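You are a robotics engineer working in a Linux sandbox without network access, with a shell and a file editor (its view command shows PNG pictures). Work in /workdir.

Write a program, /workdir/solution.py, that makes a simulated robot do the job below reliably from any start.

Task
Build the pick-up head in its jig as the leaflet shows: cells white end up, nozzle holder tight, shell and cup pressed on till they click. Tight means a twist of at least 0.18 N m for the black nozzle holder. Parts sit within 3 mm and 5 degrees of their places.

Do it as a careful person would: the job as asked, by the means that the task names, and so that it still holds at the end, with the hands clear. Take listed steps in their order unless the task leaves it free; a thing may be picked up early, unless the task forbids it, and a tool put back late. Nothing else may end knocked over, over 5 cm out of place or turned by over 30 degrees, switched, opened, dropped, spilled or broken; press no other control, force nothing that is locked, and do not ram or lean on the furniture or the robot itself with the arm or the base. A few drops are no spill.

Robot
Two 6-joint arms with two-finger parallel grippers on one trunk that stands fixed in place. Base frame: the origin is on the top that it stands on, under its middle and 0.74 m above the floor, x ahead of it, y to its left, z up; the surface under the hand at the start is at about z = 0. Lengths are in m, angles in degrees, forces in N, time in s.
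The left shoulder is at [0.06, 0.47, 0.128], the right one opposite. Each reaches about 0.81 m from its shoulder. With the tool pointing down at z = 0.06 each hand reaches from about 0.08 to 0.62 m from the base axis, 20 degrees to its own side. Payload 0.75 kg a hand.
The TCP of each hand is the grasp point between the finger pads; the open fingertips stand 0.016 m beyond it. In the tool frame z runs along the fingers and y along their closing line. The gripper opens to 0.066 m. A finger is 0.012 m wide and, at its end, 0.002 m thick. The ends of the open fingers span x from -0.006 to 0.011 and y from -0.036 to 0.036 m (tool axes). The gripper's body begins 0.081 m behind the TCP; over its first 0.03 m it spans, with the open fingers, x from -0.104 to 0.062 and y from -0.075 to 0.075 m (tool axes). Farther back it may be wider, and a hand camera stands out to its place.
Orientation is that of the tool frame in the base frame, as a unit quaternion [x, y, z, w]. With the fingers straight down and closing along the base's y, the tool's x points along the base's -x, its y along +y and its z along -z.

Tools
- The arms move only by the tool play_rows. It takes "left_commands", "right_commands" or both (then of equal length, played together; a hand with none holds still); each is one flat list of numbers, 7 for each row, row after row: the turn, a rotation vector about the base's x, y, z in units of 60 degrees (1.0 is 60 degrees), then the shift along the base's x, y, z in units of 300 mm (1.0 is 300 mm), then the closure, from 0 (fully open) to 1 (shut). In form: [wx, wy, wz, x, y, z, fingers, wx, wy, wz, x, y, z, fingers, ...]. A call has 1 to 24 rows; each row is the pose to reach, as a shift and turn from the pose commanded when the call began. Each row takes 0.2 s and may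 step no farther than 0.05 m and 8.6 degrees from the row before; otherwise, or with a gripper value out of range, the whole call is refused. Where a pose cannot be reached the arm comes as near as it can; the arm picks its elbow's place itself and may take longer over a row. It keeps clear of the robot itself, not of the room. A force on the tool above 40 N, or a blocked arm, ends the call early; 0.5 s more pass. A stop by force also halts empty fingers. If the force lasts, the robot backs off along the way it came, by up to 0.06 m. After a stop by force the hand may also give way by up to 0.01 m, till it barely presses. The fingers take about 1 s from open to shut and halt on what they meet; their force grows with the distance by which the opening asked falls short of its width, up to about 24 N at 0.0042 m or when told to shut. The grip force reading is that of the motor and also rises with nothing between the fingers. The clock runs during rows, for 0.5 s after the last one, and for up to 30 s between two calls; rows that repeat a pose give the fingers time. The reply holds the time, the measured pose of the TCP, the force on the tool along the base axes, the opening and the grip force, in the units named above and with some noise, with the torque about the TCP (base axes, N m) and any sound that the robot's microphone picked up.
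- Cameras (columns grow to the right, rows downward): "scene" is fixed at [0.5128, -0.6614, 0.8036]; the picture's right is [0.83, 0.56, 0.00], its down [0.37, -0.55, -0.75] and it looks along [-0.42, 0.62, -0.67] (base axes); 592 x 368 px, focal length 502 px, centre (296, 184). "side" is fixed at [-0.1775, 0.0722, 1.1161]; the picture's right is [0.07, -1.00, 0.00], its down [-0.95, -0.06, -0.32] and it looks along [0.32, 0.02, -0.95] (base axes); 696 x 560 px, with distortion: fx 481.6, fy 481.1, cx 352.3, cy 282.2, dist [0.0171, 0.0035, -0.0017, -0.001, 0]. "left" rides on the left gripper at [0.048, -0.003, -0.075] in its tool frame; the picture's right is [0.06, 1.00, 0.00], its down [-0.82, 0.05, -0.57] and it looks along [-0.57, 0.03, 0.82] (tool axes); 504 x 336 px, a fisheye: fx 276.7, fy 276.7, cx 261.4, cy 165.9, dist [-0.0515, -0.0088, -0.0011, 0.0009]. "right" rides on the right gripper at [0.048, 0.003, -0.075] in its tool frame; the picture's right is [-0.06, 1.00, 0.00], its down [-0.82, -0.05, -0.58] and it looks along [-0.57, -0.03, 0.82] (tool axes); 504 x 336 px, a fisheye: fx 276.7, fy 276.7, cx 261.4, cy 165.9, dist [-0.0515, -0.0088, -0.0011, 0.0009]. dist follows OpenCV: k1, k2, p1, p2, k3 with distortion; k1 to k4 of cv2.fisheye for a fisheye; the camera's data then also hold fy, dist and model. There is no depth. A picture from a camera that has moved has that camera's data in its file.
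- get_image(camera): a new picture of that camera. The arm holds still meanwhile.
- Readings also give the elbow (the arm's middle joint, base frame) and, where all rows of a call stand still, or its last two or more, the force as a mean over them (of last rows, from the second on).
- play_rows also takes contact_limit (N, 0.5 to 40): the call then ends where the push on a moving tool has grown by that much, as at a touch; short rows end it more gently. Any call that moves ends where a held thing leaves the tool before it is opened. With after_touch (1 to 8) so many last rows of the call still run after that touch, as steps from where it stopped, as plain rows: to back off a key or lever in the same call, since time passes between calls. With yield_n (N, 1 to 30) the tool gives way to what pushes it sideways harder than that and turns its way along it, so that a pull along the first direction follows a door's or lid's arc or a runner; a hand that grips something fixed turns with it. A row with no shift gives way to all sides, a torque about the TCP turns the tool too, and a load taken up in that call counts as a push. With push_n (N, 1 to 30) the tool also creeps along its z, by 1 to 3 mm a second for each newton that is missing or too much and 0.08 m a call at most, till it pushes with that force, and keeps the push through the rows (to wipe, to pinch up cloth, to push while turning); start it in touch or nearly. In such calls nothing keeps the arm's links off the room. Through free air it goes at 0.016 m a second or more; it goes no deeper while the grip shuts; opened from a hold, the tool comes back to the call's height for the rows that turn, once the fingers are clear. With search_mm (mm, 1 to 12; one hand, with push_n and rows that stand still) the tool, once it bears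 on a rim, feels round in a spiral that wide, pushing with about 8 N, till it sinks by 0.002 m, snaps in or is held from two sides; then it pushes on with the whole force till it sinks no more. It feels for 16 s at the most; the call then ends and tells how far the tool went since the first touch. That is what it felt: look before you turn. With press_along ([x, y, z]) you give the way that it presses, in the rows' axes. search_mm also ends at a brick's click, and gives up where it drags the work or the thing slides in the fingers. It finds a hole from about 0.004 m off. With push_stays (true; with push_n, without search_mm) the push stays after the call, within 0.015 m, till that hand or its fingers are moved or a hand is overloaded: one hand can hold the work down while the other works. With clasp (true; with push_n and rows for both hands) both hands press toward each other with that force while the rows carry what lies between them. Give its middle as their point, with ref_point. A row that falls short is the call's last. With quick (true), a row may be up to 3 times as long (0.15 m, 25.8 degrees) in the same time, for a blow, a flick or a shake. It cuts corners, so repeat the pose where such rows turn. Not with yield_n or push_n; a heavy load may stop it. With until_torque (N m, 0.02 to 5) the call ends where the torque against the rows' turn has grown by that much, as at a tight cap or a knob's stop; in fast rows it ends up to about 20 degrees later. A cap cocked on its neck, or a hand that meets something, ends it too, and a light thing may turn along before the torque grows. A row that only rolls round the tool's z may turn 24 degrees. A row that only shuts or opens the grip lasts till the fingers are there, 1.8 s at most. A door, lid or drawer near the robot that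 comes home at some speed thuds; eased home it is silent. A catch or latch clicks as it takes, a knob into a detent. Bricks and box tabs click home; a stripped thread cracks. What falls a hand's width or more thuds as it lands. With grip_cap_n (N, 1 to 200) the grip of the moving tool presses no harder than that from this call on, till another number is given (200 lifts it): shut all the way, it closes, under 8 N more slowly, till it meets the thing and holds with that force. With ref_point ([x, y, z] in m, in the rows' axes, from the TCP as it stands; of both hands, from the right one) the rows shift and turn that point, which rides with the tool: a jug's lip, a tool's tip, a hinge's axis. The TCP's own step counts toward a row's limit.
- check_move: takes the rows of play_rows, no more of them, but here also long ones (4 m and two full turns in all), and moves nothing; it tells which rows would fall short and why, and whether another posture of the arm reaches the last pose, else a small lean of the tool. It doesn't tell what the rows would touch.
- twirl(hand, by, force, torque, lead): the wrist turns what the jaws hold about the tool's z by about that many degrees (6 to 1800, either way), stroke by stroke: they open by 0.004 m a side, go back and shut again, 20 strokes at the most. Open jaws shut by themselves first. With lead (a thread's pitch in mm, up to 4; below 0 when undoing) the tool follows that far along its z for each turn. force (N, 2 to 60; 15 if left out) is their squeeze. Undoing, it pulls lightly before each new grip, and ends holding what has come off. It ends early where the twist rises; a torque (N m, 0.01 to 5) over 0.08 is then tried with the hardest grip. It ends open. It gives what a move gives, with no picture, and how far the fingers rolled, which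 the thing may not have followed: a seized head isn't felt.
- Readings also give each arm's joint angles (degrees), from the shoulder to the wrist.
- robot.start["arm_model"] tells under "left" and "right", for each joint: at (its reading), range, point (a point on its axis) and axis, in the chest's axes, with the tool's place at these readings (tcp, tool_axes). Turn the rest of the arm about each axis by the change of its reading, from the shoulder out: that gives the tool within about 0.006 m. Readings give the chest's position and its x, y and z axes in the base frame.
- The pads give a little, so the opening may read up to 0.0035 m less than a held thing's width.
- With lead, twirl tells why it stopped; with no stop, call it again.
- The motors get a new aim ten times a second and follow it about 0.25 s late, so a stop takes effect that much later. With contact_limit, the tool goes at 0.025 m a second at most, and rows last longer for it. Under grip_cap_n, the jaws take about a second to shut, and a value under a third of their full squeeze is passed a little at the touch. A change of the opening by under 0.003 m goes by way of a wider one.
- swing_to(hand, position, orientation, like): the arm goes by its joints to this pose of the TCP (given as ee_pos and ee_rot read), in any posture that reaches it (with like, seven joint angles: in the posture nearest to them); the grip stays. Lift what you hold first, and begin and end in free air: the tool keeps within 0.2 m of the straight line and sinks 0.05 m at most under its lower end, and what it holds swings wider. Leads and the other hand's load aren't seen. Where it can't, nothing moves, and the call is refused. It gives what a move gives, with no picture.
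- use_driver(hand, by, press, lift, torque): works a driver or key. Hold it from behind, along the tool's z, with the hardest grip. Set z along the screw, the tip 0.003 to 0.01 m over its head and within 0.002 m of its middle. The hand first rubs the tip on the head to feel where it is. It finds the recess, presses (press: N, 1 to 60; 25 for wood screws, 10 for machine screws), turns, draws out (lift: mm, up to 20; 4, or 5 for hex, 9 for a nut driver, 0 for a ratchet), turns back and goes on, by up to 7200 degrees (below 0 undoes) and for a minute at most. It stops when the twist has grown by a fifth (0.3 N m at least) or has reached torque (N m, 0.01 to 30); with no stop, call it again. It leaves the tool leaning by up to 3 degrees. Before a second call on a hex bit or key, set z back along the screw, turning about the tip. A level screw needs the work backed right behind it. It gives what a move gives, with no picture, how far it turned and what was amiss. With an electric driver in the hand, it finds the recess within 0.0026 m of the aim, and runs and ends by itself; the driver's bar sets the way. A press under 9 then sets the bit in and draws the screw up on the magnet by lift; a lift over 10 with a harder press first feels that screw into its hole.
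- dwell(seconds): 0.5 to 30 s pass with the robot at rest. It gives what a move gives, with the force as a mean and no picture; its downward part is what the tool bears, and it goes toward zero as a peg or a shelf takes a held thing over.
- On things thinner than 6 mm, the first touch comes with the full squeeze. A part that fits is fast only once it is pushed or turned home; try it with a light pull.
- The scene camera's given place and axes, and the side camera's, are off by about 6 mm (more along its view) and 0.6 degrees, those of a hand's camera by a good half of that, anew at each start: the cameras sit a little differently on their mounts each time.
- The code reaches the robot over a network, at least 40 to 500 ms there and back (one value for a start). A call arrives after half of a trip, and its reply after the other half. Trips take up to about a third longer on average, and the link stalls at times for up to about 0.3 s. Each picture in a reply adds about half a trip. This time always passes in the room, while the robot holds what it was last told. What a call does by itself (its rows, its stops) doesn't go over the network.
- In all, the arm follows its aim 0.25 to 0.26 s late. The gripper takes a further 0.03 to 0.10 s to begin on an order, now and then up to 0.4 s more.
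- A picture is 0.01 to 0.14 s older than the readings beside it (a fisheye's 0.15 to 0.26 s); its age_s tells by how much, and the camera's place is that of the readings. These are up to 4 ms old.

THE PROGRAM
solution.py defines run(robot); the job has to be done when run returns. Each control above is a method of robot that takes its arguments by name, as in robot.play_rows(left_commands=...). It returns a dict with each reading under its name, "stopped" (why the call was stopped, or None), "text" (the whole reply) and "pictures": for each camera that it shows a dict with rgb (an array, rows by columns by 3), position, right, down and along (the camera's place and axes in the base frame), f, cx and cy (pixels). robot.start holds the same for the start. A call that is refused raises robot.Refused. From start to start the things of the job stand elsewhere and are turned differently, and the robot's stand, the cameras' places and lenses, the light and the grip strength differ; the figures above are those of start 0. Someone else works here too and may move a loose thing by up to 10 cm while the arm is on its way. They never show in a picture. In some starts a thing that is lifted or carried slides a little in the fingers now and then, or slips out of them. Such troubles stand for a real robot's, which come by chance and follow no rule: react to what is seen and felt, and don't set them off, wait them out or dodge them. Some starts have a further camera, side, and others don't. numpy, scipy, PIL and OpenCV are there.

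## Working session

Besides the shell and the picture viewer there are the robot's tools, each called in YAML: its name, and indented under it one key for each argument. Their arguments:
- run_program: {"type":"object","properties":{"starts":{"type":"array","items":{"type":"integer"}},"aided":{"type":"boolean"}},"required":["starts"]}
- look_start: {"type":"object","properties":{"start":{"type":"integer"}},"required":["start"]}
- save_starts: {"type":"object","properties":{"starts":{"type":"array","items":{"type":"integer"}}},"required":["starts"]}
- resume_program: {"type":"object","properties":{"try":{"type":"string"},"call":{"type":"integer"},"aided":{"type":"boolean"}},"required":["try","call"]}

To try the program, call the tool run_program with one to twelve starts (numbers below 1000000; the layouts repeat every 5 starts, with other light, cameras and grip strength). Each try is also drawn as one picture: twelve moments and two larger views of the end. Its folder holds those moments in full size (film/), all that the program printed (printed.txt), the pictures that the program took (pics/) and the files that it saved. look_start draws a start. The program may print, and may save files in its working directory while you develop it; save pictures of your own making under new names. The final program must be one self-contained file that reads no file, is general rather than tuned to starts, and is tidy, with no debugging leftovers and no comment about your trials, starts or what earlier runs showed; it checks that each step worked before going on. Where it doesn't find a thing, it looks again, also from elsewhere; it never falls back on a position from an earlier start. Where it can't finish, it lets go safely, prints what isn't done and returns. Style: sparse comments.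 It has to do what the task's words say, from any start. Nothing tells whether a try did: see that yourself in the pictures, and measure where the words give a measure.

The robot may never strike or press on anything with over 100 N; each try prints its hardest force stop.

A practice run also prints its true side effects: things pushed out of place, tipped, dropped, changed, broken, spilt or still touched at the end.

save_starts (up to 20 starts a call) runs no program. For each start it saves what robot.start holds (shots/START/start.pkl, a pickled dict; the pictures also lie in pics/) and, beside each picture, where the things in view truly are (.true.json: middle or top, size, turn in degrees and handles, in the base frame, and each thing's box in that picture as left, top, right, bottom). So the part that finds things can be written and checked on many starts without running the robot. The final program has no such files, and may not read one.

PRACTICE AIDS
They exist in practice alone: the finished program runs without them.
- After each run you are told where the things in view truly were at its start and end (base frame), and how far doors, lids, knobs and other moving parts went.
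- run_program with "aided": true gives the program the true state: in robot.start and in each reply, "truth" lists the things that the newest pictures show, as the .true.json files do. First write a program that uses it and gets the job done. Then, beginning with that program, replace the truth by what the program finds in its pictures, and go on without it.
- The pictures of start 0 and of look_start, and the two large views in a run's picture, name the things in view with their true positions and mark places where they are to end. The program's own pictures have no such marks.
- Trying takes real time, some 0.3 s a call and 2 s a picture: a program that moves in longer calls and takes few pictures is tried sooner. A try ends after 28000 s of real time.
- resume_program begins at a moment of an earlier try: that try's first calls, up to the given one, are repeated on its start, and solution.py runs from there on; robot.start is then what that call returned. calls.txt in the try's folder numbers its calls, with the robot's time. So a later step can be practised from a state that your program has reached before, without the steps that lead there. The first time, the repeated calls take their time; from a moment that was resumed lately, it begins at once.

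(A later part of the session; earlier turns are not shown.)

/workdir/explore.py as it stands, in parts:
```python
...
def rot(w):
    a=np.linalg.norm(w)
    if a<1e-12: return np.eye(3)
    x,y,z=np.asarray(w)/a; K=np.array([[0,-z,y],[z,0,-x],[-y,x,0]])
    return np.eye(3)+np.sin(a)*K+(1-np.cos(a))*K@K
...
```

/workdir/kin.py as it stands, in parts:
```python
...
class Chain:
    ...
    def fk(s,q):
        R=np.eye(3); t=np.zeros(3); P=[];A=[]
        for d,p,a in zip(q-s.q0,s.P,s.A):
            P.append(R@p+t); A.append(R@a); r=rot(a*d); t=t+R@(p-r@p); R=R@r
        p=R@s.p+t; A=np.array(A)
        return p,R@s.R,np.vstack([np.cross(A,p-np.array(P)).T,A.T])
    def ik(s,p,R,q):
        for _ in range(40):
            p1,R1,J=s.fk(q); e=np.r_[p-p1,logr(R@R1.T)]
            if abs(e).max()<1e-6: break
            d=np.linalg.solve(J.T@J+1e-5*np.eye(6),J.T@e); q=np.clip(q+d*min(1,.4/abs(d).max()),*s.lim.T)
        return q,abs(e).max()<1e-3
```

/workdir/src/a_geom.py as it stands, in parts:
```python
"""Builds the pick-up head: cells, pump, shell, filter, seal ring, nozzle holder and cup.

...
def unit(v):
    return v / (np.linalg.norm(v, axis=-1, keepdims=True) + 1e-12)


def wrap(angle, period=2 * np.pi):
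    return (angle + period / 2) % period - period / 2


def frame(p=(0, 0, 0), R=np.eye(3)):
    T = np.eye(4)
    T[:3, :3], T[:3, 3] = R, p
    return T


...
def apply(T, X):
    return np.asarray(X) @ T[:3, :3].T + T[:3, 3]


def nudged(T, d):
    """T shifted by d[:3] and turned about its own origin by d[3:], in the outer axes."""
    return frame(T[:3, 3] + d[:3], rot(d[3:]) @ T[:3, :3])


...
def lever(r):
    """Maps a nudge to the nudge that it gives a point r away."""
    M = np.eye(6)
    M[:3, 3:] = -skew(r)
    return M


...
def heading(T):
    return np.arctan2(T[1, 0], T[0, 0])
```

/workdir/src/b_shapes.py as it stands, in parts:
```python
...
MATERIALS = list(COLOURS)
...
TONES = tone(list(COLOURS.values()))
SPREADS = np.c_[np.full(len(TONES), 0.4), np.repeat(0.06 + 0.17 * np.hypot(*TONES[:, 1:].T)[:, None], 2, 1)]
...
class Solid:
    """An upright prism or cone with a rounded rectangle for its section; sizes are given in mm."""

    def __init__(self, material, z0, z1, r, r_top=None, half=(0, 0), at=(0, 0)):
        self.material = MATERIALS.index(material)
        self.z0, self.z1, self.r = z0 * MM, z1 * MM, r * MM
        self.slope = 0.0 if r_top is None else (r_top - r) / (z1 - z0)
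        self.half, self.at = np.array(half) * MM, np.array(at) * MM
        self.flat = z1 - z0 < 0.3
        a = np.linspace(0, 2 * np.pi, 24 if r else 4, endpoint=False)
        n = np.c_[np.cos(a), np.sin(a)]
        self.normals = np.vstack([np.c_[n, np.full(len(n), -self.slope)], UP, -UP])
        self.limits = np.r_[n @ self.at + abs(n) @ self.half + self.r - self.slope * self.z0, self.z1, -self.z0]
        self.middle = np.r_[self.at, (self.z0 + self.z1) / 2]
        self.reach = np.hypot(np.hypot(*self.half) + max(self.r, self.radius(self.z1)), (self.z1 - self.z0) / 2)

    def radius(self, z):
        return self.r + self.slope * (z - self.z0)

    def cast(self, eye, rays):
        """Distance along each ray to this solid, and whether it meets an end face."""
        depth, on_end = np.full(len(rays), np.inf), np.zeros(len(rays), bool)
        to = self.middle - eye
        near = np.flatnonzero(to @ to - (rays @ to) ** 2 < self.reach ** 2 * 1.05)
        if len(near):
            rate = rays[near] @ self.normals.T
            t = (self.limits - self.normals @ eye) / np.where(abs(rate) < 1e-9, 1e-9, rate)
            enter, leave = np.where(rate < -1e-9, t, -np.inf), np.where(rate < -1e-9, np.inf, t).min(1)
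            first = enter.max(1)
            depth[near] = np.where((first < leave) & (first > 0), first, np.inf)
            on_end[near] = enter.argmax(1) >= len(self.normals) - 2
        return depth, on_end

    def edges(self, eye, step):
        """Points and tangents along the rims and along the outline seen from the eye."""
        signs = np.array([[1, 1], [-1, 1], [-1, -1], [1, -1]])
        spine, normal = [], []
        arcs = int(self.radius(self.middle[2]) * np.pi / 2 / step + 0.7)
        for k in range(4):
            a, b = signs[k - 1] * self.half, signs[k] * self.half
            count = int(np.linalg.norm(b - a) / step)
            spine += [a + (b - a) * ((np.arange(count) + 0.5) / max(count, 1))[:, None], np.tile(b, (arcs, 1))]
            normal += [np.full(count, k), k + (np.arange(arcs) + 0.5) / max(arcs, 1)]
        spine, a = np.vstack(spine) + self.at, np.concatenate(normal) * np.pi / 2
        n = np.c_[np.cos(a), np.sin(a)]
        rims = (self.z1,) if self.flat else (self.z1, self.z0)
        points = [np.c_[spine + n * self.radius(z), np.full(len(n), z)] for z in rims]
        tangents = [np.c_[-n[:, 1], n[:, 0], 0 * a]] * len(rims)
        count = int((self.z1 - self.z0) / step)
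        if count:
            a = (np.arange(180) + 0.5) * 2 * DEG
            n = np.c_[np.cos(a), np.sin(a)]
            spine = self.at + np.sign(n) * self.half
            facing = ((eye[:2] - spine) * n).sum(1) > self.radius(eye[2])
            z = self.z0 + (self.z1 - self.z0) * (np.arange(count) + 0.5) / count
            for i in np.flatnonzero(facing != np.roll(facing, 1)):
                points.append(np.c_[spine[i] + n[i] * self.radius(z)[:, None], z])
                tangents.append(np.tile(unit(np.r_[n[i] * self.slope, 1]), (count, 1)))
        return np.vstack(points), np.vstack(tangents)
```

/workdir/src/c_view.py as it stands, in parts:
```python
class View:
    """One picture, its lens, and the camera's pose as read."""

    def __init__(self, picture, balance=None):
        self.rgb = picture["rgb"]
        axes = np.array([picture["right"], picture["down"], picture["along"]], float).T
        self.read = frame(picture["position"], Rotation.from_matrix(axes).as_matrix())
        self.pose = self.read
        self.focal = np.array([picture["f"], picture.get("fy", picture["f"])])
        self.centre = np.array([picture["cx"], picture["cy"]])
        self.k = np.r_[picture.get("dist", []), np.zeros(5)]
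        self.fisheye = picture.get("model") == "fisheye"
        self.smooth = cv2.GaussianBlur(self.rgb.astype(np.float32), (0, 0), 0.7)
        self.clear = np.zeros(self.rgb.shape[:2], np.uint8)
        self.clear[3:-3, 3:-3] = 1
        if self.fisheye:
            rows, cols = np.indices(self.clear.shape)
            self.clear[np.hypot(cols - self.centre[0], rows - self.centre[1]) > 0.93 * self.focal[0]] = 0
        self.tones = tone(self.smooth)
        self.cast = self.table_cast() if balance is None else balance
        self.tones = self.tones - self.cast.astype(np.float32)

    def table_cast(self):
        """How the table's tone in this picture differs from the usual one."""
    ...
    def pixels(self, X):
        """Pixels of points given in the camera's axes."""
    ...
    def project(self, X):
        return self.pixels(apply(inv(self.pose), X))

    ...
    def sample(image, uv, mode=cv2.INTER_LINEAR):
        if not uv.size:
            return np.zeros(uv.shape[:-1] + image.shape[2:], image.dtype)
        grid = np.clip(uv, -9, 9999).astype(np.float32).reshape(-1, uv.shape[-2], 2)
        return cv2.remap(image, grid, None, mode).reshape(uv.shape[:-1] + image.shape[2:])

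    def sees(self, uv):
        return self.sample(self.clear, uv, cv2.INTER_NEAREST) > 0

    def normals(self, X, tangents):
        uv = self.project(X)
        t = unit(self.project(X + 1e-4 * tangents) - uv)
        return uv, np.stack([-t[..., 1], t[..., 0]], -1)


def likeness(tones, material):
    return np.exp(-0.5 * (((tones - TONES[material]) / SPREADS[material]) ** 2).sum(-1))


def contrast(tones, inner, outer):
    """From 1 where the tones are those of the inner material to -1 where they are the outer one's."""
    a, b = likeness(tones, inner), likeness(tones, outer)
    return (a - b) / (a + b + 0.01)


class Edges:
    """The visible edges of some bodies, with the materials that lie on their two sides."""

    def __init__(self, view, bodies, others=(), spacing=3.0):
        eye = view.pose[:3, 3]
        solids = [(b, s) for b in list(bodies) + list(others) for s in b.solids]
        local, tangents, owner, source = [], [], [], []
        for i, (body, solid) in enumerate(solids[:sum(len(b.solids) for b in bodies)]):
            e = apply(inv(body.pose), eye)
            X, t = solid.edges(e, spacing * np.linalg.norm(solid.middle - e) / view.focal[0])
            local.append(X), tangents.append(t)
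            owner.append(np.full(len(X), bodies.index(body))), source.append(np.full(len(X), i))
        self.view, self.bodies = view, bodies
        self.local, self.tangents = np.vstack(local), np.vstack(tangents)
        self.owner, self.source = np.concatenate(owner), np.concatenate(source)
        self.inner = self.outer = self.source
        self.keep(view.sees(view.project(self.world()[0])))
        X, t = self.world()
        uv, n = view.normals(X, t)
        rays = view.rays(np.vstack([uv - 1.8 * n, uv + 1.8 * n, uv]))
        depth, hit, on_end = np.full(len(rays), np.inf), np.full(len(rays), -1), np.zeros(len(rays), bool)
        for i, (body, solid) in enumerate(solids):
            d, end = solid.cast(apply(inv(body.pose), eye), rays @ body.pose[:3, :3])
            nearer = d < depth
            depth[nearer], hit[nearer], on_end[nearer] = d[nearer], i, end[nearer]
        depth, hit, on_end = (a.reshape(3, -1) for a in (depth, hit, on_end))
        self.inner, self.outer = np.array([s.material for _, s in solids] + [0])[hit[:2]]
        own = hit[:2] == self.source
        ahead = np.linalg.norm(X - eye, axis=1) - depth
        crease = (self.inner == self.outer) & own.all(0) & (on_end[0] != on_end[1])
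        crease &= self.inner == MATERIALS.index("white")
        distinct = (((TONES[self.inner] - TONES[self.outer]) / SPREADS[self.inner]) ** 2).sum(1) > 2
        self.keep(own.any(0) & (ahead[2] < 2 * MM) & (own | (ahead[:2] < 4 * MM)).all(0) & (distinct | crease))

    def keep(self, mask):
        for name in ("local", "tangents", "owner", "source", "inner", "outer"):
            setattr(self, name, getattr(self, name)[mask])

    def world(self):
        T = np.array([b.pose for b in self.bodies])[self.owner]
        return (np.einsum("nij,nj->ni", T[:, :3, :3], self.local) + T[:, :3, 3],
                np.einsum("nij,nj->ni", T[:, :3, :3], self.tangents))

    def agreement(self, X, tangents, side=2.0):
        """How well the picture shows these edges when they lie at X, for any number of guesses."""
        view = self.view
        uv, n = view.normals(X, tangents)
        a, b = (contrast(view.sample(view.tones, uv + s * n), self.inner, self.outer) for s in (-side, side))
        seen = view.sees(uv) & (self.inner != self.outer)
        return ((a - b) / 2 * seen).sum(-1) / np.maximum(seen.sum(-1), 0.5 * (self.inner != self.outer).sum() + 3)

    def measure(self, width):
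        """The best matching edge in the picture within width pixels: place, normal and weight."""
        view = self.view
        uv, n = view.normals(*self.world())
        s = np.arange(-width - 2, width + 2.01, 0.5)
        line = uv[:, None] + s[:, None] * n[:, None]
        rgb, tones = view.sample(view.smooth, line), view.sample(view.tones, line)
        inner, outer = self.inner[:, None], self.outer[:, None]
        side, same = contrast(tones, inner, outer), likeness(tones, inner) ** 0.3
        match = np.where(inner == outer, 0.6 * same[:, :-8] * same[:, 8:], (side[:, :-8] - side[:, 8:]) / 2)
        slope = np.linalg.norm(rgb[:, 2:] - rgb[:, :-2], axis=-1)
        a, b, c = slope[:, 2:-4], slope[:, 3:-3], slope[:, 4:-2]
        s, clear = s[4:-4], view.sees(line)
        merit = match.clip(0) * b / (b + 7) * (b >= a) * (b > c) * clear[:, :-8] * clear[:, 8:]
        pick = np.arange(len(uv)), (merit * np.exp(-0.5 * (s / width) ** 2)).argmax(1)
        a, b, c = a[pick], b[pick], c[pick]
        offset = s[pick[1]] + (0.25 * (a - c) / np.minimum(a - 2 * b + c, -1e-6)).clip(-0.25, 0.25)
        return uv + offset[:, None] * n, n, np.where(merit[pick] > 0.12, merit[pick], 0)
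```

```bash
cd /workdir; python3 - <<'E'
import pickle
exec(open('src/a_geom.py').read())
from kin import Chain
np.set_printoptions(suppress=True,precision=2,linewidth=200)
st=pickle.load(open('shots/0/start.pkl','rb')); C=Chain(st,'left')
S=pickle.load(open('runs/005_start0/sys.pkl','rb'))
print(S[5]['read']['left_ee_pos'],S[5]['read']['left_ee_rot'],S[5]['read']['left_joint angles'],S[5]['read']['left_opening'])
print({k:v for k,v in st['pictures']['left'].items() if k!='rgb'})
Q=[]
for s in S[:112]:
    r=s['read']; q,_=C.ik(np.array(r['left_ee_pos']),Rotation.from_quat(r['left_ee_rot']).as_matrix(),s['qc']); Q.append(np.degrees([s['qc'],q]))
Q=np.array(Q); k=len(S)
i0=[i for i in range(1,6) if abs(Q[i+1,0,0]-Q[i,0,0]-2)<.01][0]
for j in range(6):
    a=Q[i0+18*j:i0+18*j+19]; print(j,a[:,0,j]-a[0,0,j]); print(' ',a[:,1,j]-a[0,0,j])
print(Q[i0+90:i0+108,1,:3].std(0))
E
```

```text
[0.1373, 0.1171, 0.0988] [0.517, 0.856, -0.002, 0.002] [77.7, 5.2, 0.0, 109.0, 0.0, 65.5, 15.4] 0.066
{'position': array([0.27, 0.38, 0.33]), 'right': array([-0.06,  1.  ,  0.  ]), 'down': array([0.82, 0.05, 0.56]), 'along': array([ 0.56,  0.04, -0.83]), 'f': 276.7, 'cx': 261.4, 'cy': 165.9, 'fy': 276.7, 'dist': array([-0.05, -0.01, -0.  ,  0.  ]), 'model': 'fisheye', 'age_s': 0.21}
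0 [ 0.   2.   2.   2.   2.3  2.6  2.2  1.8  1.4  1.   0.  -2.  -2.  -2.  -2.3 -1.9 -1.5 -1.   0. ]
  [ 0.19  1.67  1.68  1.69  2.07  2.5   2.08  1.9   1.23  0.99 -0.26 -2.17 -2.18 -2.18 -2.23 -2.28 -1.55 -1.25 -0.22]
1 [ 0.   2.   2.   2.   2.3  2.6  2.2  1.8  1.4  1.  -0.  -2.  -2.  -2.  -2.3 -1.9 -1.5 -1.  -0. ]
  [-0.12  1.32  1.38  1.35  1.62  1.9   1.88  1.88  1.85  1.8   0.78 -0.87 -0.97 -0.98 -1.35 -1.41 -1.43 -1.38 -0.69]
2 [ 0.   2.   2.   2.   2.3  2.6  2.2  1.8  1.4  1.  -0.  -2.  -2.  -2.  -2.3 -1.9 -1.5 -1.  -0. ]
  [ 0.27  2.45  2.58  2.47  2.76  3.1   2.97  3.03  2.73  2.27  0.95 -0.8  -0.9  -0.92 -1.1  -1.16 -1.15 -1.08  0.44]
3 [ 0.   2.   2.   2.   2.3  2.6  2.2  1.8  1.4  1.   0.  -2.  -2.  -2.  -2.3 -1.9 -1.5 -1.   0. ]
  [ 0.09  1.95  1.95  2.04  2.04  2.66  2.57  1.77  1.77  1.15  0.27 -1.69 -1.69 -1.69 -1.95 -1.86 -1.77 -0.98 -0.18]
4 [ 0.   2.   2.   2.   2.3  2.6  2.2  1.8  1.4  1.  -0.  -2.  -2.  -2.  -2.3 -1.9 -1.5 -1.   0. ]
  [-0.17  1.55  1.52  1.5   2.06  2.06  2.01  1.95  1.53  0.86 -0.02 -1.89 -1.88 -1.88 -2.46 -2.49 -1.69 -1.41 -0.54]
5 [ 0.   2.   2.   2.   2.3  2.6  2.2  1.8  1.4  1.   0.  -2.  -2.  -2.  -2.3 -1.9 -1.5 -1.  -0. ]
  [ 0.02  1.62  1.61  1.61  1.68  2.22  2.31  1.64  1.25  0.57 -0.29 -2.04 -2.04 -2.04 -2.45 -2.3  -2.3  -1.09 -0.47]
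[0.05 0.04 0.04]
```

```bash
cd /workdir; python3 - <<'E'
s=open('src/b_shapes.py').read()
s=s.replace("def __init__(self, material, z0, z1, r, r_top=None, half=(0, 0), at=(0, 0)):","def __init__(self, material, z0, z1, r, r_top=None, half=(0, 0), at=(0, 0), bore=0, sunk=False):")
s=s.replace("""        self.flat = z1 - z0 < 0.3
""","""        self.bore, self.flat = bore * MM, z1 - z0 < 0.3
        self.rims = (self.z1,) if self.flat or sunk else (self.z1, self.z0)
""")
s=s.replace("""            depth[near] = np.where((first < leave) & (first > 0), first, np.inf)
""","""            inside = [np.hypot(*(eye + rays[near] * t[:, None])[:, :2].T) < self.bore for t in (first, leave.clip(-9, 9))]
            depth[near] = np.where((first < leave) & (first > 0) & ~(inside[0] & inside[1]), first, np.inf)
""")
s=s.replace("""        rims = (self.z1,) if self.flat else (self.z1, self.z0)
        points = [np.c_[spine + n * self.radius(z), np.full(len(n), z)] for z in rims]
        tangents = [np.c_[-n[:, 1], n[:, 0], 0 * a]] * len(rims)
""","""        rims = [(self.radius(z), z) for z in self.rims] + [(self.bore, z) for z in self.rims if self.bore]
        points = [np.c_[spine + n * r, np.full(len(n), z)] for r, z in rims]
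        tangents = [np.c_[-n[:, 1], n[:, 0], 0 * a]] * len(rims)
""")
s=s.replace("""    def cast(self, eye, rays):""","""    def distance(self, X):
        side = np.linalg.norm((abs(X[..., :2] - self.at) - self.half).clip(0), axis=-1) - self.radius(X[..., 2].clip(self.z0, self.z1))
        end = np.maximum(self.z0 - X[..., 2], X[..., 2] - self.z1)
        return np.hypot(side.clip(0), end.clip(0)) + np.maximum(side, end).clip(None, 0)

    def cast(self, eye, rays):""")
s+='''

SHAPES = {
    "jig": [Solid("steel", 0, 8, 0, half=(49.6, 59.6), sunk=True)]
    + [Solid("blue", 8, 16.2, 0, half=(4.85, 17.9), at=(s * 28.45, 0)) for s in (-1, 1)]
    + [Solid("blue", 8, 16.2, 0, half=(17.9, 4.85), at=(0, s * 28.45)) for s in (-1, 1)],
    "end plate": [Solid("grey", 0, 13, 4.5, half=(18.5, 18.5), sunk=True), Solid("grey", 13, 19.2, 0, half=(20.2, 20.2), sunk=True),
                  Solid("hole", 19.2, 19.25, 7.26, at=(9.6, 9.5)), Solid("hole", 19.2, 19.25, 7.26, at=(9.6, -9.5)),
                  Solid("hole", 19.2, 19.25, 8.0, at=(-9.4, 0))],
    "rack": [Solid("blue", 0, 13, 0, half=(90, 19.9))],
    "rest": [Solid("blue", 0, 4, 0, half=(29.8, 25)), Solid("blue", 4, 12, 14), Solid("blue", 12, 16, 9)],
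    "cell": [Solid("purple", 0, 39.5, 7.1), Solid("white", 39.5, 49.2, 7.1)],
    "pump": [Solid("navy", 0, 26.6, 7.7), Solid("black", 26.6, 46, 7.7), Solid("black", 46, 52, 2.5)],
    "shell": [Solid("white", 0, 56.1, 4.5, half=(18.4, 18.4)), Solid("white", 56.1, 70, 12.3), Solid("bore", 70, 70.05, 7.2)],
    "filter": [Solid("yellow", 0, 24, 7)],
    "seal ring": [Solid("green", 0.6, 4.4, 17.8, bore=12.8)],
    "nozzle holder": [Solid("black", 0, 22, 16.2), Solid("black", 22, 44.2, 8.6, 7.2), Solid("brass", 44.2, 51, 3.3)],
    "cup": [Solid("red", 0, 9.2, 7.1), Solid("red", 9.2, 18, 7.1, 8.4)],
}
'''
open('src/b_shapes.py','w').write(s)
s=open('src/c_view.py').read()
s=s.replace("""    def __init__(self, picture, balance=None):""","""    def __init__(self, picture):""")
s=s.replace("""        self.read = frame(picture["position"], Rotation.from_matrix(axes).as_matrix())
        self.pose = self.read
""","""        self.pose = frame(picture["position"], Rotation.from_matrix(axes).as_matrix())
""")
s=s.replace("""        self.cast = self.table_cast() if balance is None else balance
        self.tones = self.tones - self.cast.astype(np.float32)
""","""        self.tones -= self.table_cast().astype(np.float32)
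""")
s=s.replace('"""One picture, its lens, and the camera\'s pose as read."""','"""One picture, its lens and the pose of its camera."""')
i=s.index('class Edges')
s=s[:i]+'''class Edges:
    """The visible edges of a body, with the materials that lie on their two sides."""

    def __init__(self, view, body, others=(), spacing=3.0):
        eye = view.pose[:3, 3]
        near = apply(inv(body.pose), eye)
        found = [s.edges(near, spacing * np.linalg.norm(s.middle - near) / view.focal[0]) for s in body.solids]
        self.view = view
        self.local, self.tangents = (np.vstack(part) for part in zip(*found))
        self.source = np.concatenate([np.full(len(X), i) for i, (X, _) in enumerate(found)])
        self.inner = self.outer = self.outward = self.source
        self.keep(view.sees(view.project(self.placed(body.pose)[0])))
        X, t = self.placed(body.pose)
        uv, n = view.normals(X, t)
        rays = view.rays(np.vstack([uv - 1.8 * n, uv + 1.8 * n, uv]))
        solids = [(b, s) for b in [body] + [b for b in others if b is not body] for s in b.solids]
        depth, hit, on_end = np.full(len(rays), np.inf), np.full(len(rays), -1), np.zeros(len(rays), bool)
        for i, (b, solid) in enumerate(solids):
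            d, end = solid.cast(apply(inv(b.pose), eye), rays @ b.pose[:3, :3])
            nearer = d < depth
            depth[nearer], hit[nearer], on_end[nearer] = d[nearer], i, end[nearer]
        depth, hit, on_end = (a.reshape(3, -1) for a in (depth, hit, on_end))
        self.inner, self.outer = np.array([s.material for _, s in solids] + [0])[hit[:2]]
        own = hit[:2] == self.source
        self.outward = own[0] * 1.0 - own[1]
        ahead = np.linalg.norm(X - eye, axis=1) - depth
        crease = (self.inner == MATERIALS.index("white")) & own.all(0) & (on_end[0] != on_end[1])
        distinct = (((TONES[self.inner] - TONES[self.outer]) / SPREADS[self.inner]) ** 2).sum(1) > 2
        self.keep(own.any(0) & (ahead[2] < 2 * MM) & (own | (ahead[:2] < 4 * MM)).all(0) & (distinct | crease))

    def __len__(self):
        return len(self.local)

    def keep(self, mask):
        for name in ("local", "tangents", "source", "inner", "outer", "outward"):
            setattr(self, name, getattr(self, name)[mask])

    def placed(self, pose):
        return apply(pose, self.local), self.tangents @ pose[:3, :3].T

    def agreement(self, pose, nudges, side=2.0):
        """How well the picture shows these edges for each nudge of the body's pose."""
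        view = self.view
        R = Rotation.from_rotvec(nudges[:, 3:]).as_matrix() @ pose[:3, :3]
        X = self.local @ R.transpose(0, 2, 1) + (pose[:3, 3] + nudges[:, :3])[:, None]
        uv, n = view.normals(X, self.tangents @ R.transpose(0, 2, 1))
        a, b = (contrast(view.sample(view.tones, uv + s * n), self.inner, self.outer) for s in (-side, side))
        telling = self.inner != self.outer
        seen = view.sees(uv) & telling
        return ((a - b) / 2 * seen).sum(-1) / np.maximum(seen.sum(-1), 0.7 * telling.sum() + 2)

    def measure(self, pose, width):
        """The best matching edge in the picture within width pixels: place, normal and weight."""
        view = self.view
        uv, n = view.normals(*self.placed(pose))
'''+s[s.index("        s = np.arange(-width - 2"):]
open('src/c_view.py','w').write(s)
E
cat > src/d_arm.py <<'E'


DOWN = np.diag([-1.0, 1.0, -1.0])
JOINTS = [0, 1, 3, 4, 5, 6]
FRICTION = np.array([0.13, 0.8, 0.35, 0.18, 0.3, 0.15]) * DEG
FULL_OPENING = 0.066
TIP = 0.0165
# The left finger's outline in tool axes, from its pad: outer edge, end, inner edge, then the linkage behind.
FINGER = np.array([[18.7, 21.6, -30], [9.7, 0.2, 16.8], [-0.4, -0.1, 16.1], [-21, 5.7, -40],
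                   [-27, 7, -55], [-30, 60, -60], [24, 40, -52], [27, 25, -38]]) * MM


class Trouble(Exception):
    pass


class Arm:
    """Moves one arm by its joints, and keeps the model of where its hand truly is."""

    def __init__(self, robot, name):
        self.robot, self.name = robot, name
        model, chest = robot.start["arm_model"][name], np.array(robot.start["chest position"])
        self.home = np.radians(model["at"])[JOINTS]
        self.limits = np.radians(model["range"])[JOINTS]
        self.points = np.array(model["point"])[JOINTS] + chest
        self.axes = unit(np.array(model["axis"])[JOINTS])
        self.tool = frame(model["tcp"] + chest, Rotation.from_matrix(np.array(model["tool_axes"]).T).as_matrix())
        self.shoulder = self.points[1]
        self.side = np.sign(self.shoulder[1])
        self.offsets, self.shift, self.slack = np.zeros(6), np.zeros(3), np.zeros(6)
        self.lead = np.zeros(6)
        self.closure, self.load = 0.0, None
        self.read(robot.start)
        camera = inv(self.forward(self.q)[0]) @ View(robot.start["pictures"][name]).pose
        self.mount = frame([0.048, -0.003 * self.side, -0.075], camera[:3, :3])

    def read(self, reply):
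        self.reply = reply
        pose = frame(reply[self.name + "_ee_pos"], Rotation.from_quat(reply[self.name + "_ee_rot"]).as_matrix())
        self.q = self.inverse(pose, np.radians(reply[self.name + "_joint angles"])[JOINTS])[0]
        self.opening = reply[self.name + "_opening"]
        self.force = np.array(reply[self.name + "_wrist_force"])

    def forward(self, q):
        T, points, axes = np.eye(4), [], []
        for angle, point, axis in zip(q - self.home, self.points, self.axes):
            points.append(apply(T, point)), axes.append(T[:3, :3] @ axis)
            R = rot(axis * angle)
            T = T @ frame(point - R @ point, R)
        T = T @ self.tool
        return T, np.vstack([np.cross(axes, T[:3, 3] - np.array(points)).T, np.transpose(axes)])

    def inverse(self, pose, q):
        for _ in range(30):
            T, J = self.forward(q)
            miss = gap(pose, T)
            if abs(miss).max() < 1e-6:
                break
            step = np.linalg.solve(J.T @ J + 1e-6 * np.eye(6), J.T @ miss)
            q = q + step * min(1, 0.5 / abs(step).max())
        return q, abs(miss).max() < 1e-4

    def true_pose(self, q):
        return nudged(self.forward(q + self.offsets)[0], self.slack + np.r_[self.shift, 0, 0, 0])

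    @property
    def pose(self):
        return self.true_pose(self.q)

    def joints_for(self, pose, near=None):
        """The joint readings at which the hand truly has this pose; None if it is out of reach."""
        if near is None:
            away = pose[:3, 3] - self.shoulder
            swing = -np.arctan2(away[1], away[0])
            near = np.array([swing, 0.2, 1.8, 0, 1.2, wrap(swing + heading(pose) + np.pi)])
        q, found = self.inverse(nudged(pose, -self.slack - np.r_[self.shift, 0, 0, 0]), near + self.offsets)
        q = q - self.offsets
        inside = (q > self.limits[:, 0] + 3 * DEG).all() and (q < self.limits[:, 1] - 3 * DEG).all()
        return q if found and inside and q[2] > 22 * DEG else None

    def line(self, start, end, step):
        """Joint readings along a straight line between two sets of them."""
        a, b = self.forward(start)[0], self.forward(end)[0]
        count = int(max(np.linalg.norm(b[:3, 3] - a[:3, 3]) / step, abs(end - start)[[0, 3, 4, 5]].max() / (6 * DEG),
                        abs((end - start) @ [1, 0, 0, 0, 0, -1]) / (7 * DEG))) + 1
        path = []
        for t in np.arange(1, count + 1) / count:
            q = start + t * (end - start)
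            path.append(self.inverse(frame(a[:3, 3] + t * (b - a)[:3, 3], self.forward(q)[0][:3, :3]), q)[0])
        return path

    def play(self, nudges, **options):
        rows = [np.r_[d[3:] / (60 * DEG), d[:3] / 0.3, self.closure] for d in nudges]
        before = self.q
        self.read(self.robot.play_rows(**{self.name + "_commands": np.ravel(rows).tolist()}, **options))
        moved = self.q - before
        self.lead = np.where(abs(moved) > 0.25 * DEG, np.sign(moved) * FRICTION, self.lead)
        return self.reply

    def follow(self, path, **options):
        """Goes through these joint readings, with each aim led by what the joint's friction takes."""
        while path:
            sent = self.forward(self.q + self.lead)[0]
            aim, last, before, nudges, way = self.q + self.lead, self.q, sent, [], np.zeros(6)
            while path and len(nudges) < 20:
                q = path.pop(0)
                moving = abs(q - last) > 0.1 * DEG
                way, last = np.where(moving, np.sign(q - last), way), np.where(moving, q, last)
                aim = np.where(way != 0, q + way * FRICTION, aim)
                T = self.forward(aim)[0]
                d = gap(T, before)
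                parts = int(max(np.linalg.norm(d[:3]) / 0.048, np.linalg.norm(d[3:]) / (8.4 * DEG))) + 1
                nudges += [gap(nudged(before, d * k / parts), sent) for k in range(1, parts + 1)]
                before = T
                if np.linalg.norm(nudges[-1][3:]) > 150 * DEG:
                    break
            self.play(nudges + nudges[-1:], **options)
            if self.reply["stopped"]:
                break
            self.lead = np.where(abs(aim - self.q) < FRICTION + 0.3 * DEG, aim - self.q, self.lead)
        return not self.reply["stopped"]

    def glide(self, *poses, step=0.03, **options):
        """Goes in straight lines through true poses; tells whether it got there without a stop."""
        path = [self.q]
        for pose in poses:
            q = self.joints_for(pose, path[-1])
            if q is None:
                raise Trouble(f"the {self.name} arm cannot reach {pose[:3, 3].round(3)}")
            path += self.line(path[-1], q, step)
        return self.follow(path[1:], **options)

    def grip(self, opening, force=200):
        self.closure = float(np.clip(1 - opening / FULL_OPENING, 0, 1))
        self.play(np.zeros((3, 6)), grip_cap_n=force)

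    def picture(self):
        view = View(self.robot.get_image(camera=self.name)["pictures"][self.name])
        view.arm, view.q, view.opening = self, self.q, self.opening
        return view

    def fingers(self, opening):
        return [(FINGER + [0, opening / 2, 0]) * [1, s, 1] for s in (-1, 1)]

    def mask_fingers(self, view):
        mask = np.zeros_like(view.clear)
        for corners in self.fingers(view.opening):
            X = np.linspace(corners, np.roll(corners, -1, 0), 6).transpose(1, 0, 2).reshape(-1, 3)
            cv2.fillPoly(mask, [view.pixels(apply(inv(self.mount), X)).round().astype(np.int32)], 1)
        mask[300:] = mask[170:, :100] = mask[170:, 420:] = 1
        view.clear[cv2.dilate(mask, np.ones((7, 7))) > 0] = 0

    def calibrate(self, views):
        """Finds how the camera sits on the hand from where the fingers' edges show."""
        nominal, d = self.mount, np.zeros(6)
        prior = np.diag(np.r_[4 * MM, 4 * MM, 6 * MM, np.full(3, 0.4 * DEG)] ** -2.0) * 4
        spans = [(0, np.linspace(0.3, 0.95, 14)), (1, np.linspace(0.2, 0.8, 6)), (2, np.linspace(0.04, 0.7, 16))]
        for width in (22, 14, 8, 5, 3, 2, 2):
            A, b = prior.copy(), -prior @ d
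            for view in views:
                view.pose = nudged(nominal, d)
                X, t = (np.vstack(part) for part in zip(*[
                    (c[i] + (c[i + 1] - c[i]) * along[:, None], np.tile((c[i + 1] - c[i]) * s, (len(along), 1)))
                    for s, c in zip((-1, 1), self.fingers(view.opening)) for i, along in spans]))
                uv, n = view.normals(X, unit(t))
                s = np.arange(-width - 1, width + 1.01, 0.25)
                shade = view.sample(view.smooth, uv[:, None] + s[:, None] * n[:, None]).mean(-1)
                rise = (shade[:, 4:] - shade[:, :-4]) * (shade[:, :-4] < 110)
                weight = (rise - 0.7 * rise.max(1, keepdims=True)).clip(0) * (abs(s[2:-2] - s[2:-2][rise.argmax(1), None]) < 1.3)
                miss = weight @ s[2:-2] / (weight.sum(1) + 1e-9)
                weight = (rise.max(1) > 8) / (1 + (miss / (width / 4)) ** 2) * 2 / width
                J = -view.slopes(X, n, view.pose[:3, 3])
                A, b = A + J.T @ (J * weight[:, None]), b + J.T @ (weight * miss)
            d = d + np.linalg.solve(A, b)
        self.mount = nudged(nominal, d)
E
python3 - <<'E'
s=open('/workdir/src/c_view.py').read()
s=s.replace('''

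def likeness''','''
    def slopes(self, X, normals, origin):
        """How far each point goes along its normal in the picture for a nudge about the origin."""
        uv = self.project(X)
        g = np.stack([((self.project(X + 1e-5 * e) - uv) * normals).sum(1) / 1e-5 for e in np.eye(3)], 1)
        return np.c_[g, np.cross(X - origin, g)]


def likeness''')
open('/workdir/src/c_view.py','w').write(s)
E
cat > src/e_map.py <<'E'


def spread(shift, lift, tilt, turn):
    """Standard deviations of a nudge, from mm and degrees."""
    return np.array([shift * MM, shift * MM, lift * MM, tilt * DEG, tilt * DEG, turn * DEG])


SLACK = spread(0.8, 0.8, 0.25, 0.25)
JITTER = spread(0.15, 0.15, 0.07, 0.07)
ARM_ERRORS = np.r_[np.full(6, 3 * DEG), np.full(3, 2.5 * MM), SLACK]
ROUND = ("cell", "pump", "filter", "seal ring", "nozzle holder", "cup")


class Body:
    """A thing of the job; place is its pose on the bench or, while it is held, in the hand."""

    def __init__(self, kind, place=None):
        self.kind, self.solids, self.place = kind, SHAPES[kind], place
        self.holder = self.slot = None
        self.height = max(s.z1 for s in self.solids)
        self.radius = max(np.hypot(*(s.half + abs(s.at))) + max(s.r, s.radius(s.z1)) for s in self.solids)
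        self.pose = place

    @property
    def middle(self):
        return apply(self.pose, UP * self.height / 2)

    def distance(self, X):
        X = apply(inv(self.pose), X)
        return np.min([s.distance(X) for s in self.solids], 0)


class Map:
    """A Kalman filter over the poses of the bodies and the errors of the arms."""

    def __init__(self, arms, bodies):
        self.arms, self.bodies = arms, bodies
        for i, arm in enumerate(arms):
            arm.slot, arm.last_look = np.arange(15) + 15 * i, arm.q
        for i, body in enumerate(bodies):
            body.slot = np.arange(6) + 15 * len(arms) + 6 * i
        self.P = np.diag(np.r_[np.tile(ARM_ERRORS, len(arms)), np.zeros(6 * len(bodies))] ** 2)
        self.random = np.random.default_rng(0)

    @property
    def known(self):
        return [b for b in self.bodies if b.place is not None]

    def refresh(self, view=None):
        for body in self.known:
            hand = body.holder
            body.pose = body.place if hand is None else hand.true_pose(view.q if view and view.arm is hand else hand.q) @ body.place
        if view:
            view.pose = view.arm.true_pose(view.q) @ view.arm.mount

    def hand_rows(self, arm, q, point):
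        """How a point that rides on the hand is nudged by the state."""
        T, J = arm.forward(q + arm.offsets)
        G = np.zeros((6, len(self.P)))
        G[:, arm.slot] = lever(point - T[:3, 3]) @ np.c_[J, np.eye(6)[:, :3], np.eye(6)]
        return G

    def body_rows(self, body, point):
        G = np.zeros((6, len(self.P)))
        G[:, body.slot] = lever(point - body.pose[:3, 3])
        return G

    def put(self, body, place, sigma, rows=None, holder=None):
        """Sets a body down anew; rows tell how its pose hangs on the rest of the state."""
        body.place, body.holder = place, holder
        rows = np.zeros((6, len(self.P))) if rows is None else rows
        cross = rows @ self.P
        own = cross @ rows.T + np.diag(sigma ** 2)
        self.P[body.slot], self.P[:, body.slot] = cross, cross.T
        self.P[np.ix_(body.slot, body.slot)] = own
        self.refresh()

    def put_on(self, body, parent, offset, sigma):
        pose = parent.pose @ offset
        self.put(body, pose, sigma, self.body_rows(parent, pose[:3, 3]))

    def loosen(self, body, sigma):
        self.P[body.slot, body.slot] += sigma ** 2

    def forget(self, body):
        body.place = body.holder = None

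    def nudge(self, d, view):
        for arm in self.arms:
            e = d[arm.slot]
            arm.offsets, arm.shift, arm.slack = arm.offsets + e[:6], arm.shift + e[6:9], arm.slack + e[9:]
        for body in self.known:
            body.place = nudged(body.place, d[body.slot])
        self.refresh(view)

    def enter(self, view):
        """Lets the arm's slack wander as far as it has moved, and places the view."""
        arm = view.arm
        kept = np.exp(-np.linalg.norm((view.q - arm.last_look) * [1, 1, 1, 1, 1, 0.5]) / (70 * DEG))
        slot, arm.last_look, arm.slack = arm.slot[9:], view.q, arm.slack * kept
        self.P[slot] *= kept
        self.P[:, slot] *= kept
        self.P[slot, slot] += (1 - kept ** 2) * SLACK ** 2 + JITTER ** 2
        arm.mask_fingers(view)
        self.refresh(view)

    def seen_rows(self, view, body):
        """How the state nudges a body as this camera sees it."""
        origin = body.pose[:3, 3]
        G = self.body_rows(body, origin)
        if body.holder is view.arm:
            return np.kron(np.eye(2), view.arm.true_pose(view.q)[:3, :3]) @ G
        return G - self.hand_rows(view.arm, view.q, origin)

    def best_guess(self, view, body, doubt):
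        """The nudge, among those that the doubt allows, that lays the body's edges best on the picture."""
        edges = Edges(view, body, self.known, 5.0)
        if len(edges) < 6:
            return np.zeros(6), None
        values, vectors = np.linalg.eigh(doubt)
        root = vectors * np.sqrt(values.clip(0))
        X, t = edges.placed(body.pose)
        blur = np.sqrt(((view.slopes(X, view.normals(X, t)[1], body.pose[:3, 3]) @ root) ** 2).sum(1).mean())
        best, reach, count = np.zeros(6), 1.6, int(np.clip(25 * blur ** 2, 40, 2000))
        while True:
            trials = best + reach * np.vstack([np.zeros(6), self.random.normal(size=(count, 6))])
            scores = edges.agreement(body.pose, trials @ root.T, float(np.clip(blur * reach / 4, 1.6, 3)))
            k = (scores - 0.004 * (trials ** 2).sum(1)).argmax()
            best, reach, count = trials[k], reach / 3, 150
            if blur * reach < 0.6:
                return root @ best, scores[k]

    def track(self, view, body):
        """Fits a body to a view. Gives the share of its edges that match, or None if too little of it shows."""
        G = self.seen_rows(view, body)
        doubt = G @ self.P @ G.T
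        d, score = self.best_guess(view, body, doubt)
        if score is None:
            return None
        if score < 0.25:
            return 0.0
        expected = body.pose
        for width in (3.0, 2.0, 2.0):
            body.pose = nudged(expected, d)
            edges = Edges(view, body, self.known)
            body.pose = expected
            if len(edges) < 10:
                return None
            target, n, merit = edges.measure(nudged(expected, d), width)
            # Blur and shade move all the edges of a solid in or out by a part of a pixel.
            swell = (edges.source[:, None] == np.arange(len(body.solids))) * edges.outward[:, None]
            grown = np.zeros(len(body.solids))
            for _ in range(3):
                pose = nudged(expected, d)
                X = edges.placed(pose)[0]
                miss = ((target - view.project(X)) * n).sum(1)
                J = view.slopes(X, n, pose[:3, 3])
                weight = merit / (1 + ((miss - swell @ grown) / (0.3 * width)) ** 2) * min(3.0, 120 / len(edges))
                K = np.c_[J, swell]
                A, b = K.T @ (K * weight[:, None]), K.T @ (weight * (miss + J @ d))
                own = np.linalg.inv(A[6:, 6:] + np.eye(len(grown)) / 0.4 ** 2)
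                info, pull = A[:6, :6] - A[:6, 6:] @ own @ A[6:, :6], b[:6] - A[:6, 6:] @ own @ b[6:]
                gain = np.linalg.inv(np.eye(6) + info @ doubt)
                d = doubt @ gain @ pull
                grown = own @ (b[6:] - A[6:, :6] @ d)
        share = ((merit > 0) & (abs(miss - swell @ grown) < 1)).mean()
        if share < 0.45 or d @ gain @ pull > 45:
            return min(share, 0.4)
        cross = self.P @ G.T
        self.P = self.P - cross @ gain @ info @ cross.T
        self.P = (self.P + self.P.T) / 2
        self.nudge(cross @ gain @ pull, view)
        return share

    def observe(self, view):
        """Updates the map from all that a view shows; view.match tells how well each body was seen."""
        self.enter(view)
        view.match = {}
        eye = view.pose[:3, 3]
        near = [b for b in self.known if np.linalg.norm(b.middle - eye) < 0.42 and b.holder in (None, view.arm)]
        for body in sorted(near, key=lambda b: (b.holder is None, -b.radius / np.linalg.norm(b.middle - eye))):
            if body.holder is None:
                self.loosen(body, spread(0.06, 0.01, 0.0, 0.04))
            view.match[body] = self.track(view, body)
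        return view


def surface(bodies, margin=0.008):
    """Points on the bodies and on the table round them as seen from above, and their materials."""
    corners = np.vstack([apply(b.pose, np.c_[s.at + k * (s.half + max(s.r, s.radius(s.z1))), [s.z0, s.z1]][[j]])
                         for b in bodies for s in b.solids for j in (0, 1)
                         for k in np.array([[[1, 1]] * 2, [[1, -1]] * 2, [[-1, 1]] * 2, [[-1, -1]] * 2])])
    low, high = corners.min(0) - margin, corners.max(0) + margin
    grid = np.stack(np.meshgrid(*(np.arange(low[i], high[i], 0.0015) for i in (0, 1))), -1).reshape(-1, 2)
    eye = np.r_[(low + high)[:2] / 2, 5.0]
    rays = unit(np.c_[grid, np.zeros(len(grid))] - eye)
    depth, material = -eye[2] / rays[:, 2], np.zeros(len(grid), int)
    for body in bodies:
        for solid in body.solids:
            d = solid.cast(apply(inv(body.pose), eye), rays @ body.pose[:3, :3])[0]
            material[d < depth], depth = solid.material, np.minimum(d, depth)
    X = eye + rays * depth[:, None]
    clear = np.min([b.distance(X) for b in bodies], 0) > 0.6 * margin
    groups = [np.flatnonzero((material == m) & (clear if m == 0 else True)) for m in np.unique(material)]
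    middle = np.linalg.norm(grid - eye[:2], axis=1).argmin()
    return X[middle], material[middle], [(X[g[np.linspace(0, len(g) - 1, 23).astype(int)]], material[g[0]]) for g in groups if len(g) > 4]


BENCH = np.stack(np.meshgrid(np.arange(-0.14, 0.38, 0.003), np.arange(-0.44, 0.44, 0.003), [0.0]), -1).reshape(-1, 3)


def candidates(view, bodies, yaws, count=3):
    """Where on the table a group of bodies, posed about the origin, may show in a view: (score, pose), best first."""
    middle, key, groups = surface(bodies)
    uv = view.project(BENCH + [0, 0, middle[2]])[None]
    spots = BENCH[((likeness(view.sample(view.tones, uv[:, :32000]), key) > 0.1) & view.sees(uv[:, :32000]))[0].nonzero()[0]]
    return spots
E
```

```text
(no output)
```

```bash
cd /workdir; python3 - <<'E'
import pickle
exec(open('src/a_geom.py').read())
from kin import Chain
np.set_printoptions(suppress=True,precision=2,linewidth=200)
st=pickle.load(open('shots/0/start.pkl','rb'))
S=pickle.load(open('runs/005_start0/sys.pkl','rb'))
for h in('left','right'):
    C=Chain(st,h);D=[];T=[];Q=[]
    for s in S:
        if s['h']!=h: continue
        r=s['read']; q,_=C.ik(np.array(r[h+'_ee_pos']),Rotation.from_quat(r[h+'_ee_rot']).as_matrix(),s['qc']); J=C.fk(q)[2]
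        D.append(s['qc']-q); T.append(J.T@np.r_[r[h+'_wrist_force'],r[h+'_wrist_torque']]); Q.append(q)
    D=np.array(D);T=np.array(T);Q=np.array(Q)
    for sl in (slice(0,110),slice(110,None)) if h=='left' else (slice(None),):
      for j in range(6):
        k,c=np.polyfit(D[sl,j],T[sl,j],1); print(h,j,round(k,1),round(c,2),'r',np.corrcoef(D[sl,j],T[sl,j])[0,1].round(2),'tau',np.percentile(T[sl,j],[3,50,97]),'d',np.degrees(np.percentile(D[sl,j],[3,50,97])))
E
```

```text
left 0 -16.6 0.06 r -0.13 tau [-0.34  0.    0.37] d [-0.02  0.14  0.3 ]
left 1 -42.8 0.12 r -0.58 tau [-0.77 -0.06  0.92] d [-0.91  0.19  0.69]
left 2 -120.1 -0.89 r -0.59 tau [-1.09  0.21  1.65] d [-1.2  -0.45 -0.29]
left 3 -9.5 -0.01 r -0.16 tau [-0.22 -0.    0.23] d [-0.31 -0.05  0.1 ]
left 4 -16.8 0.17 r -0.16 tau [-0.38  0.06  0.78] d [-0.12  0.22  0.59]
left 5 -2.3 0.0 r -0.26 tau [-0.06 -0.    0.05] d [-0.13  0.19  0.51]
left 0 -1.3 0.01 r -0.05 tau [-0.44  0.04  0.29] d [-0.33  0.3   1.03]
left 1 -12.9 0.11 r -0.25 tau [-0.5   0.05  0.6 ] d [-0.5   0.2   0.83]
left 2 -121.4 -0.62 r -0.69 tau [-1.77 -0.04  1.95] d [-1.09 -0.31  0.49]
left 3 0.4 0.01 r 0.05 tau [-0.18  0.01  0.14] d [-1.07 -0.28  0.94]
left 4 6.8 0.12 r 0.07 tau [-1.13  0.07  1.11] d [-1.13 -0.46  0.38]
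left 5 -0.1 -0.0 r -0.05 tau [-0.05 -0.01  0.04] d [-0.51  0.32  1.6 ]
right 0 0.5 0.06 r 0.03 tau [-0.15  0.06  0.35] d [-0.49  0.45  1.15]
right 1 3.8 0.19 r 0.08 tau [-0.29  0.09  0.87] d [-0.45 -0.15  0.95]
right 2 -82.0 -0.22 r -0.73 tau [-1.7  -0.72  1.8 ] d [-1.21 -0.08  0.85]
right 3 1.9 0.04 r 0.25 tau [-0.15  0.02  0.15] d [-1.37 -0.59  0.86]
right 4 17.0 0.0 r 0.3 tau [-1.17 -0.27  0.97] d [-1.47 -0.4   0.58]
right 5 -1.0 0.0 r -0.63 tau [-0.04 -0.01  0.03] d [-0.85  0.74  2.02]
```

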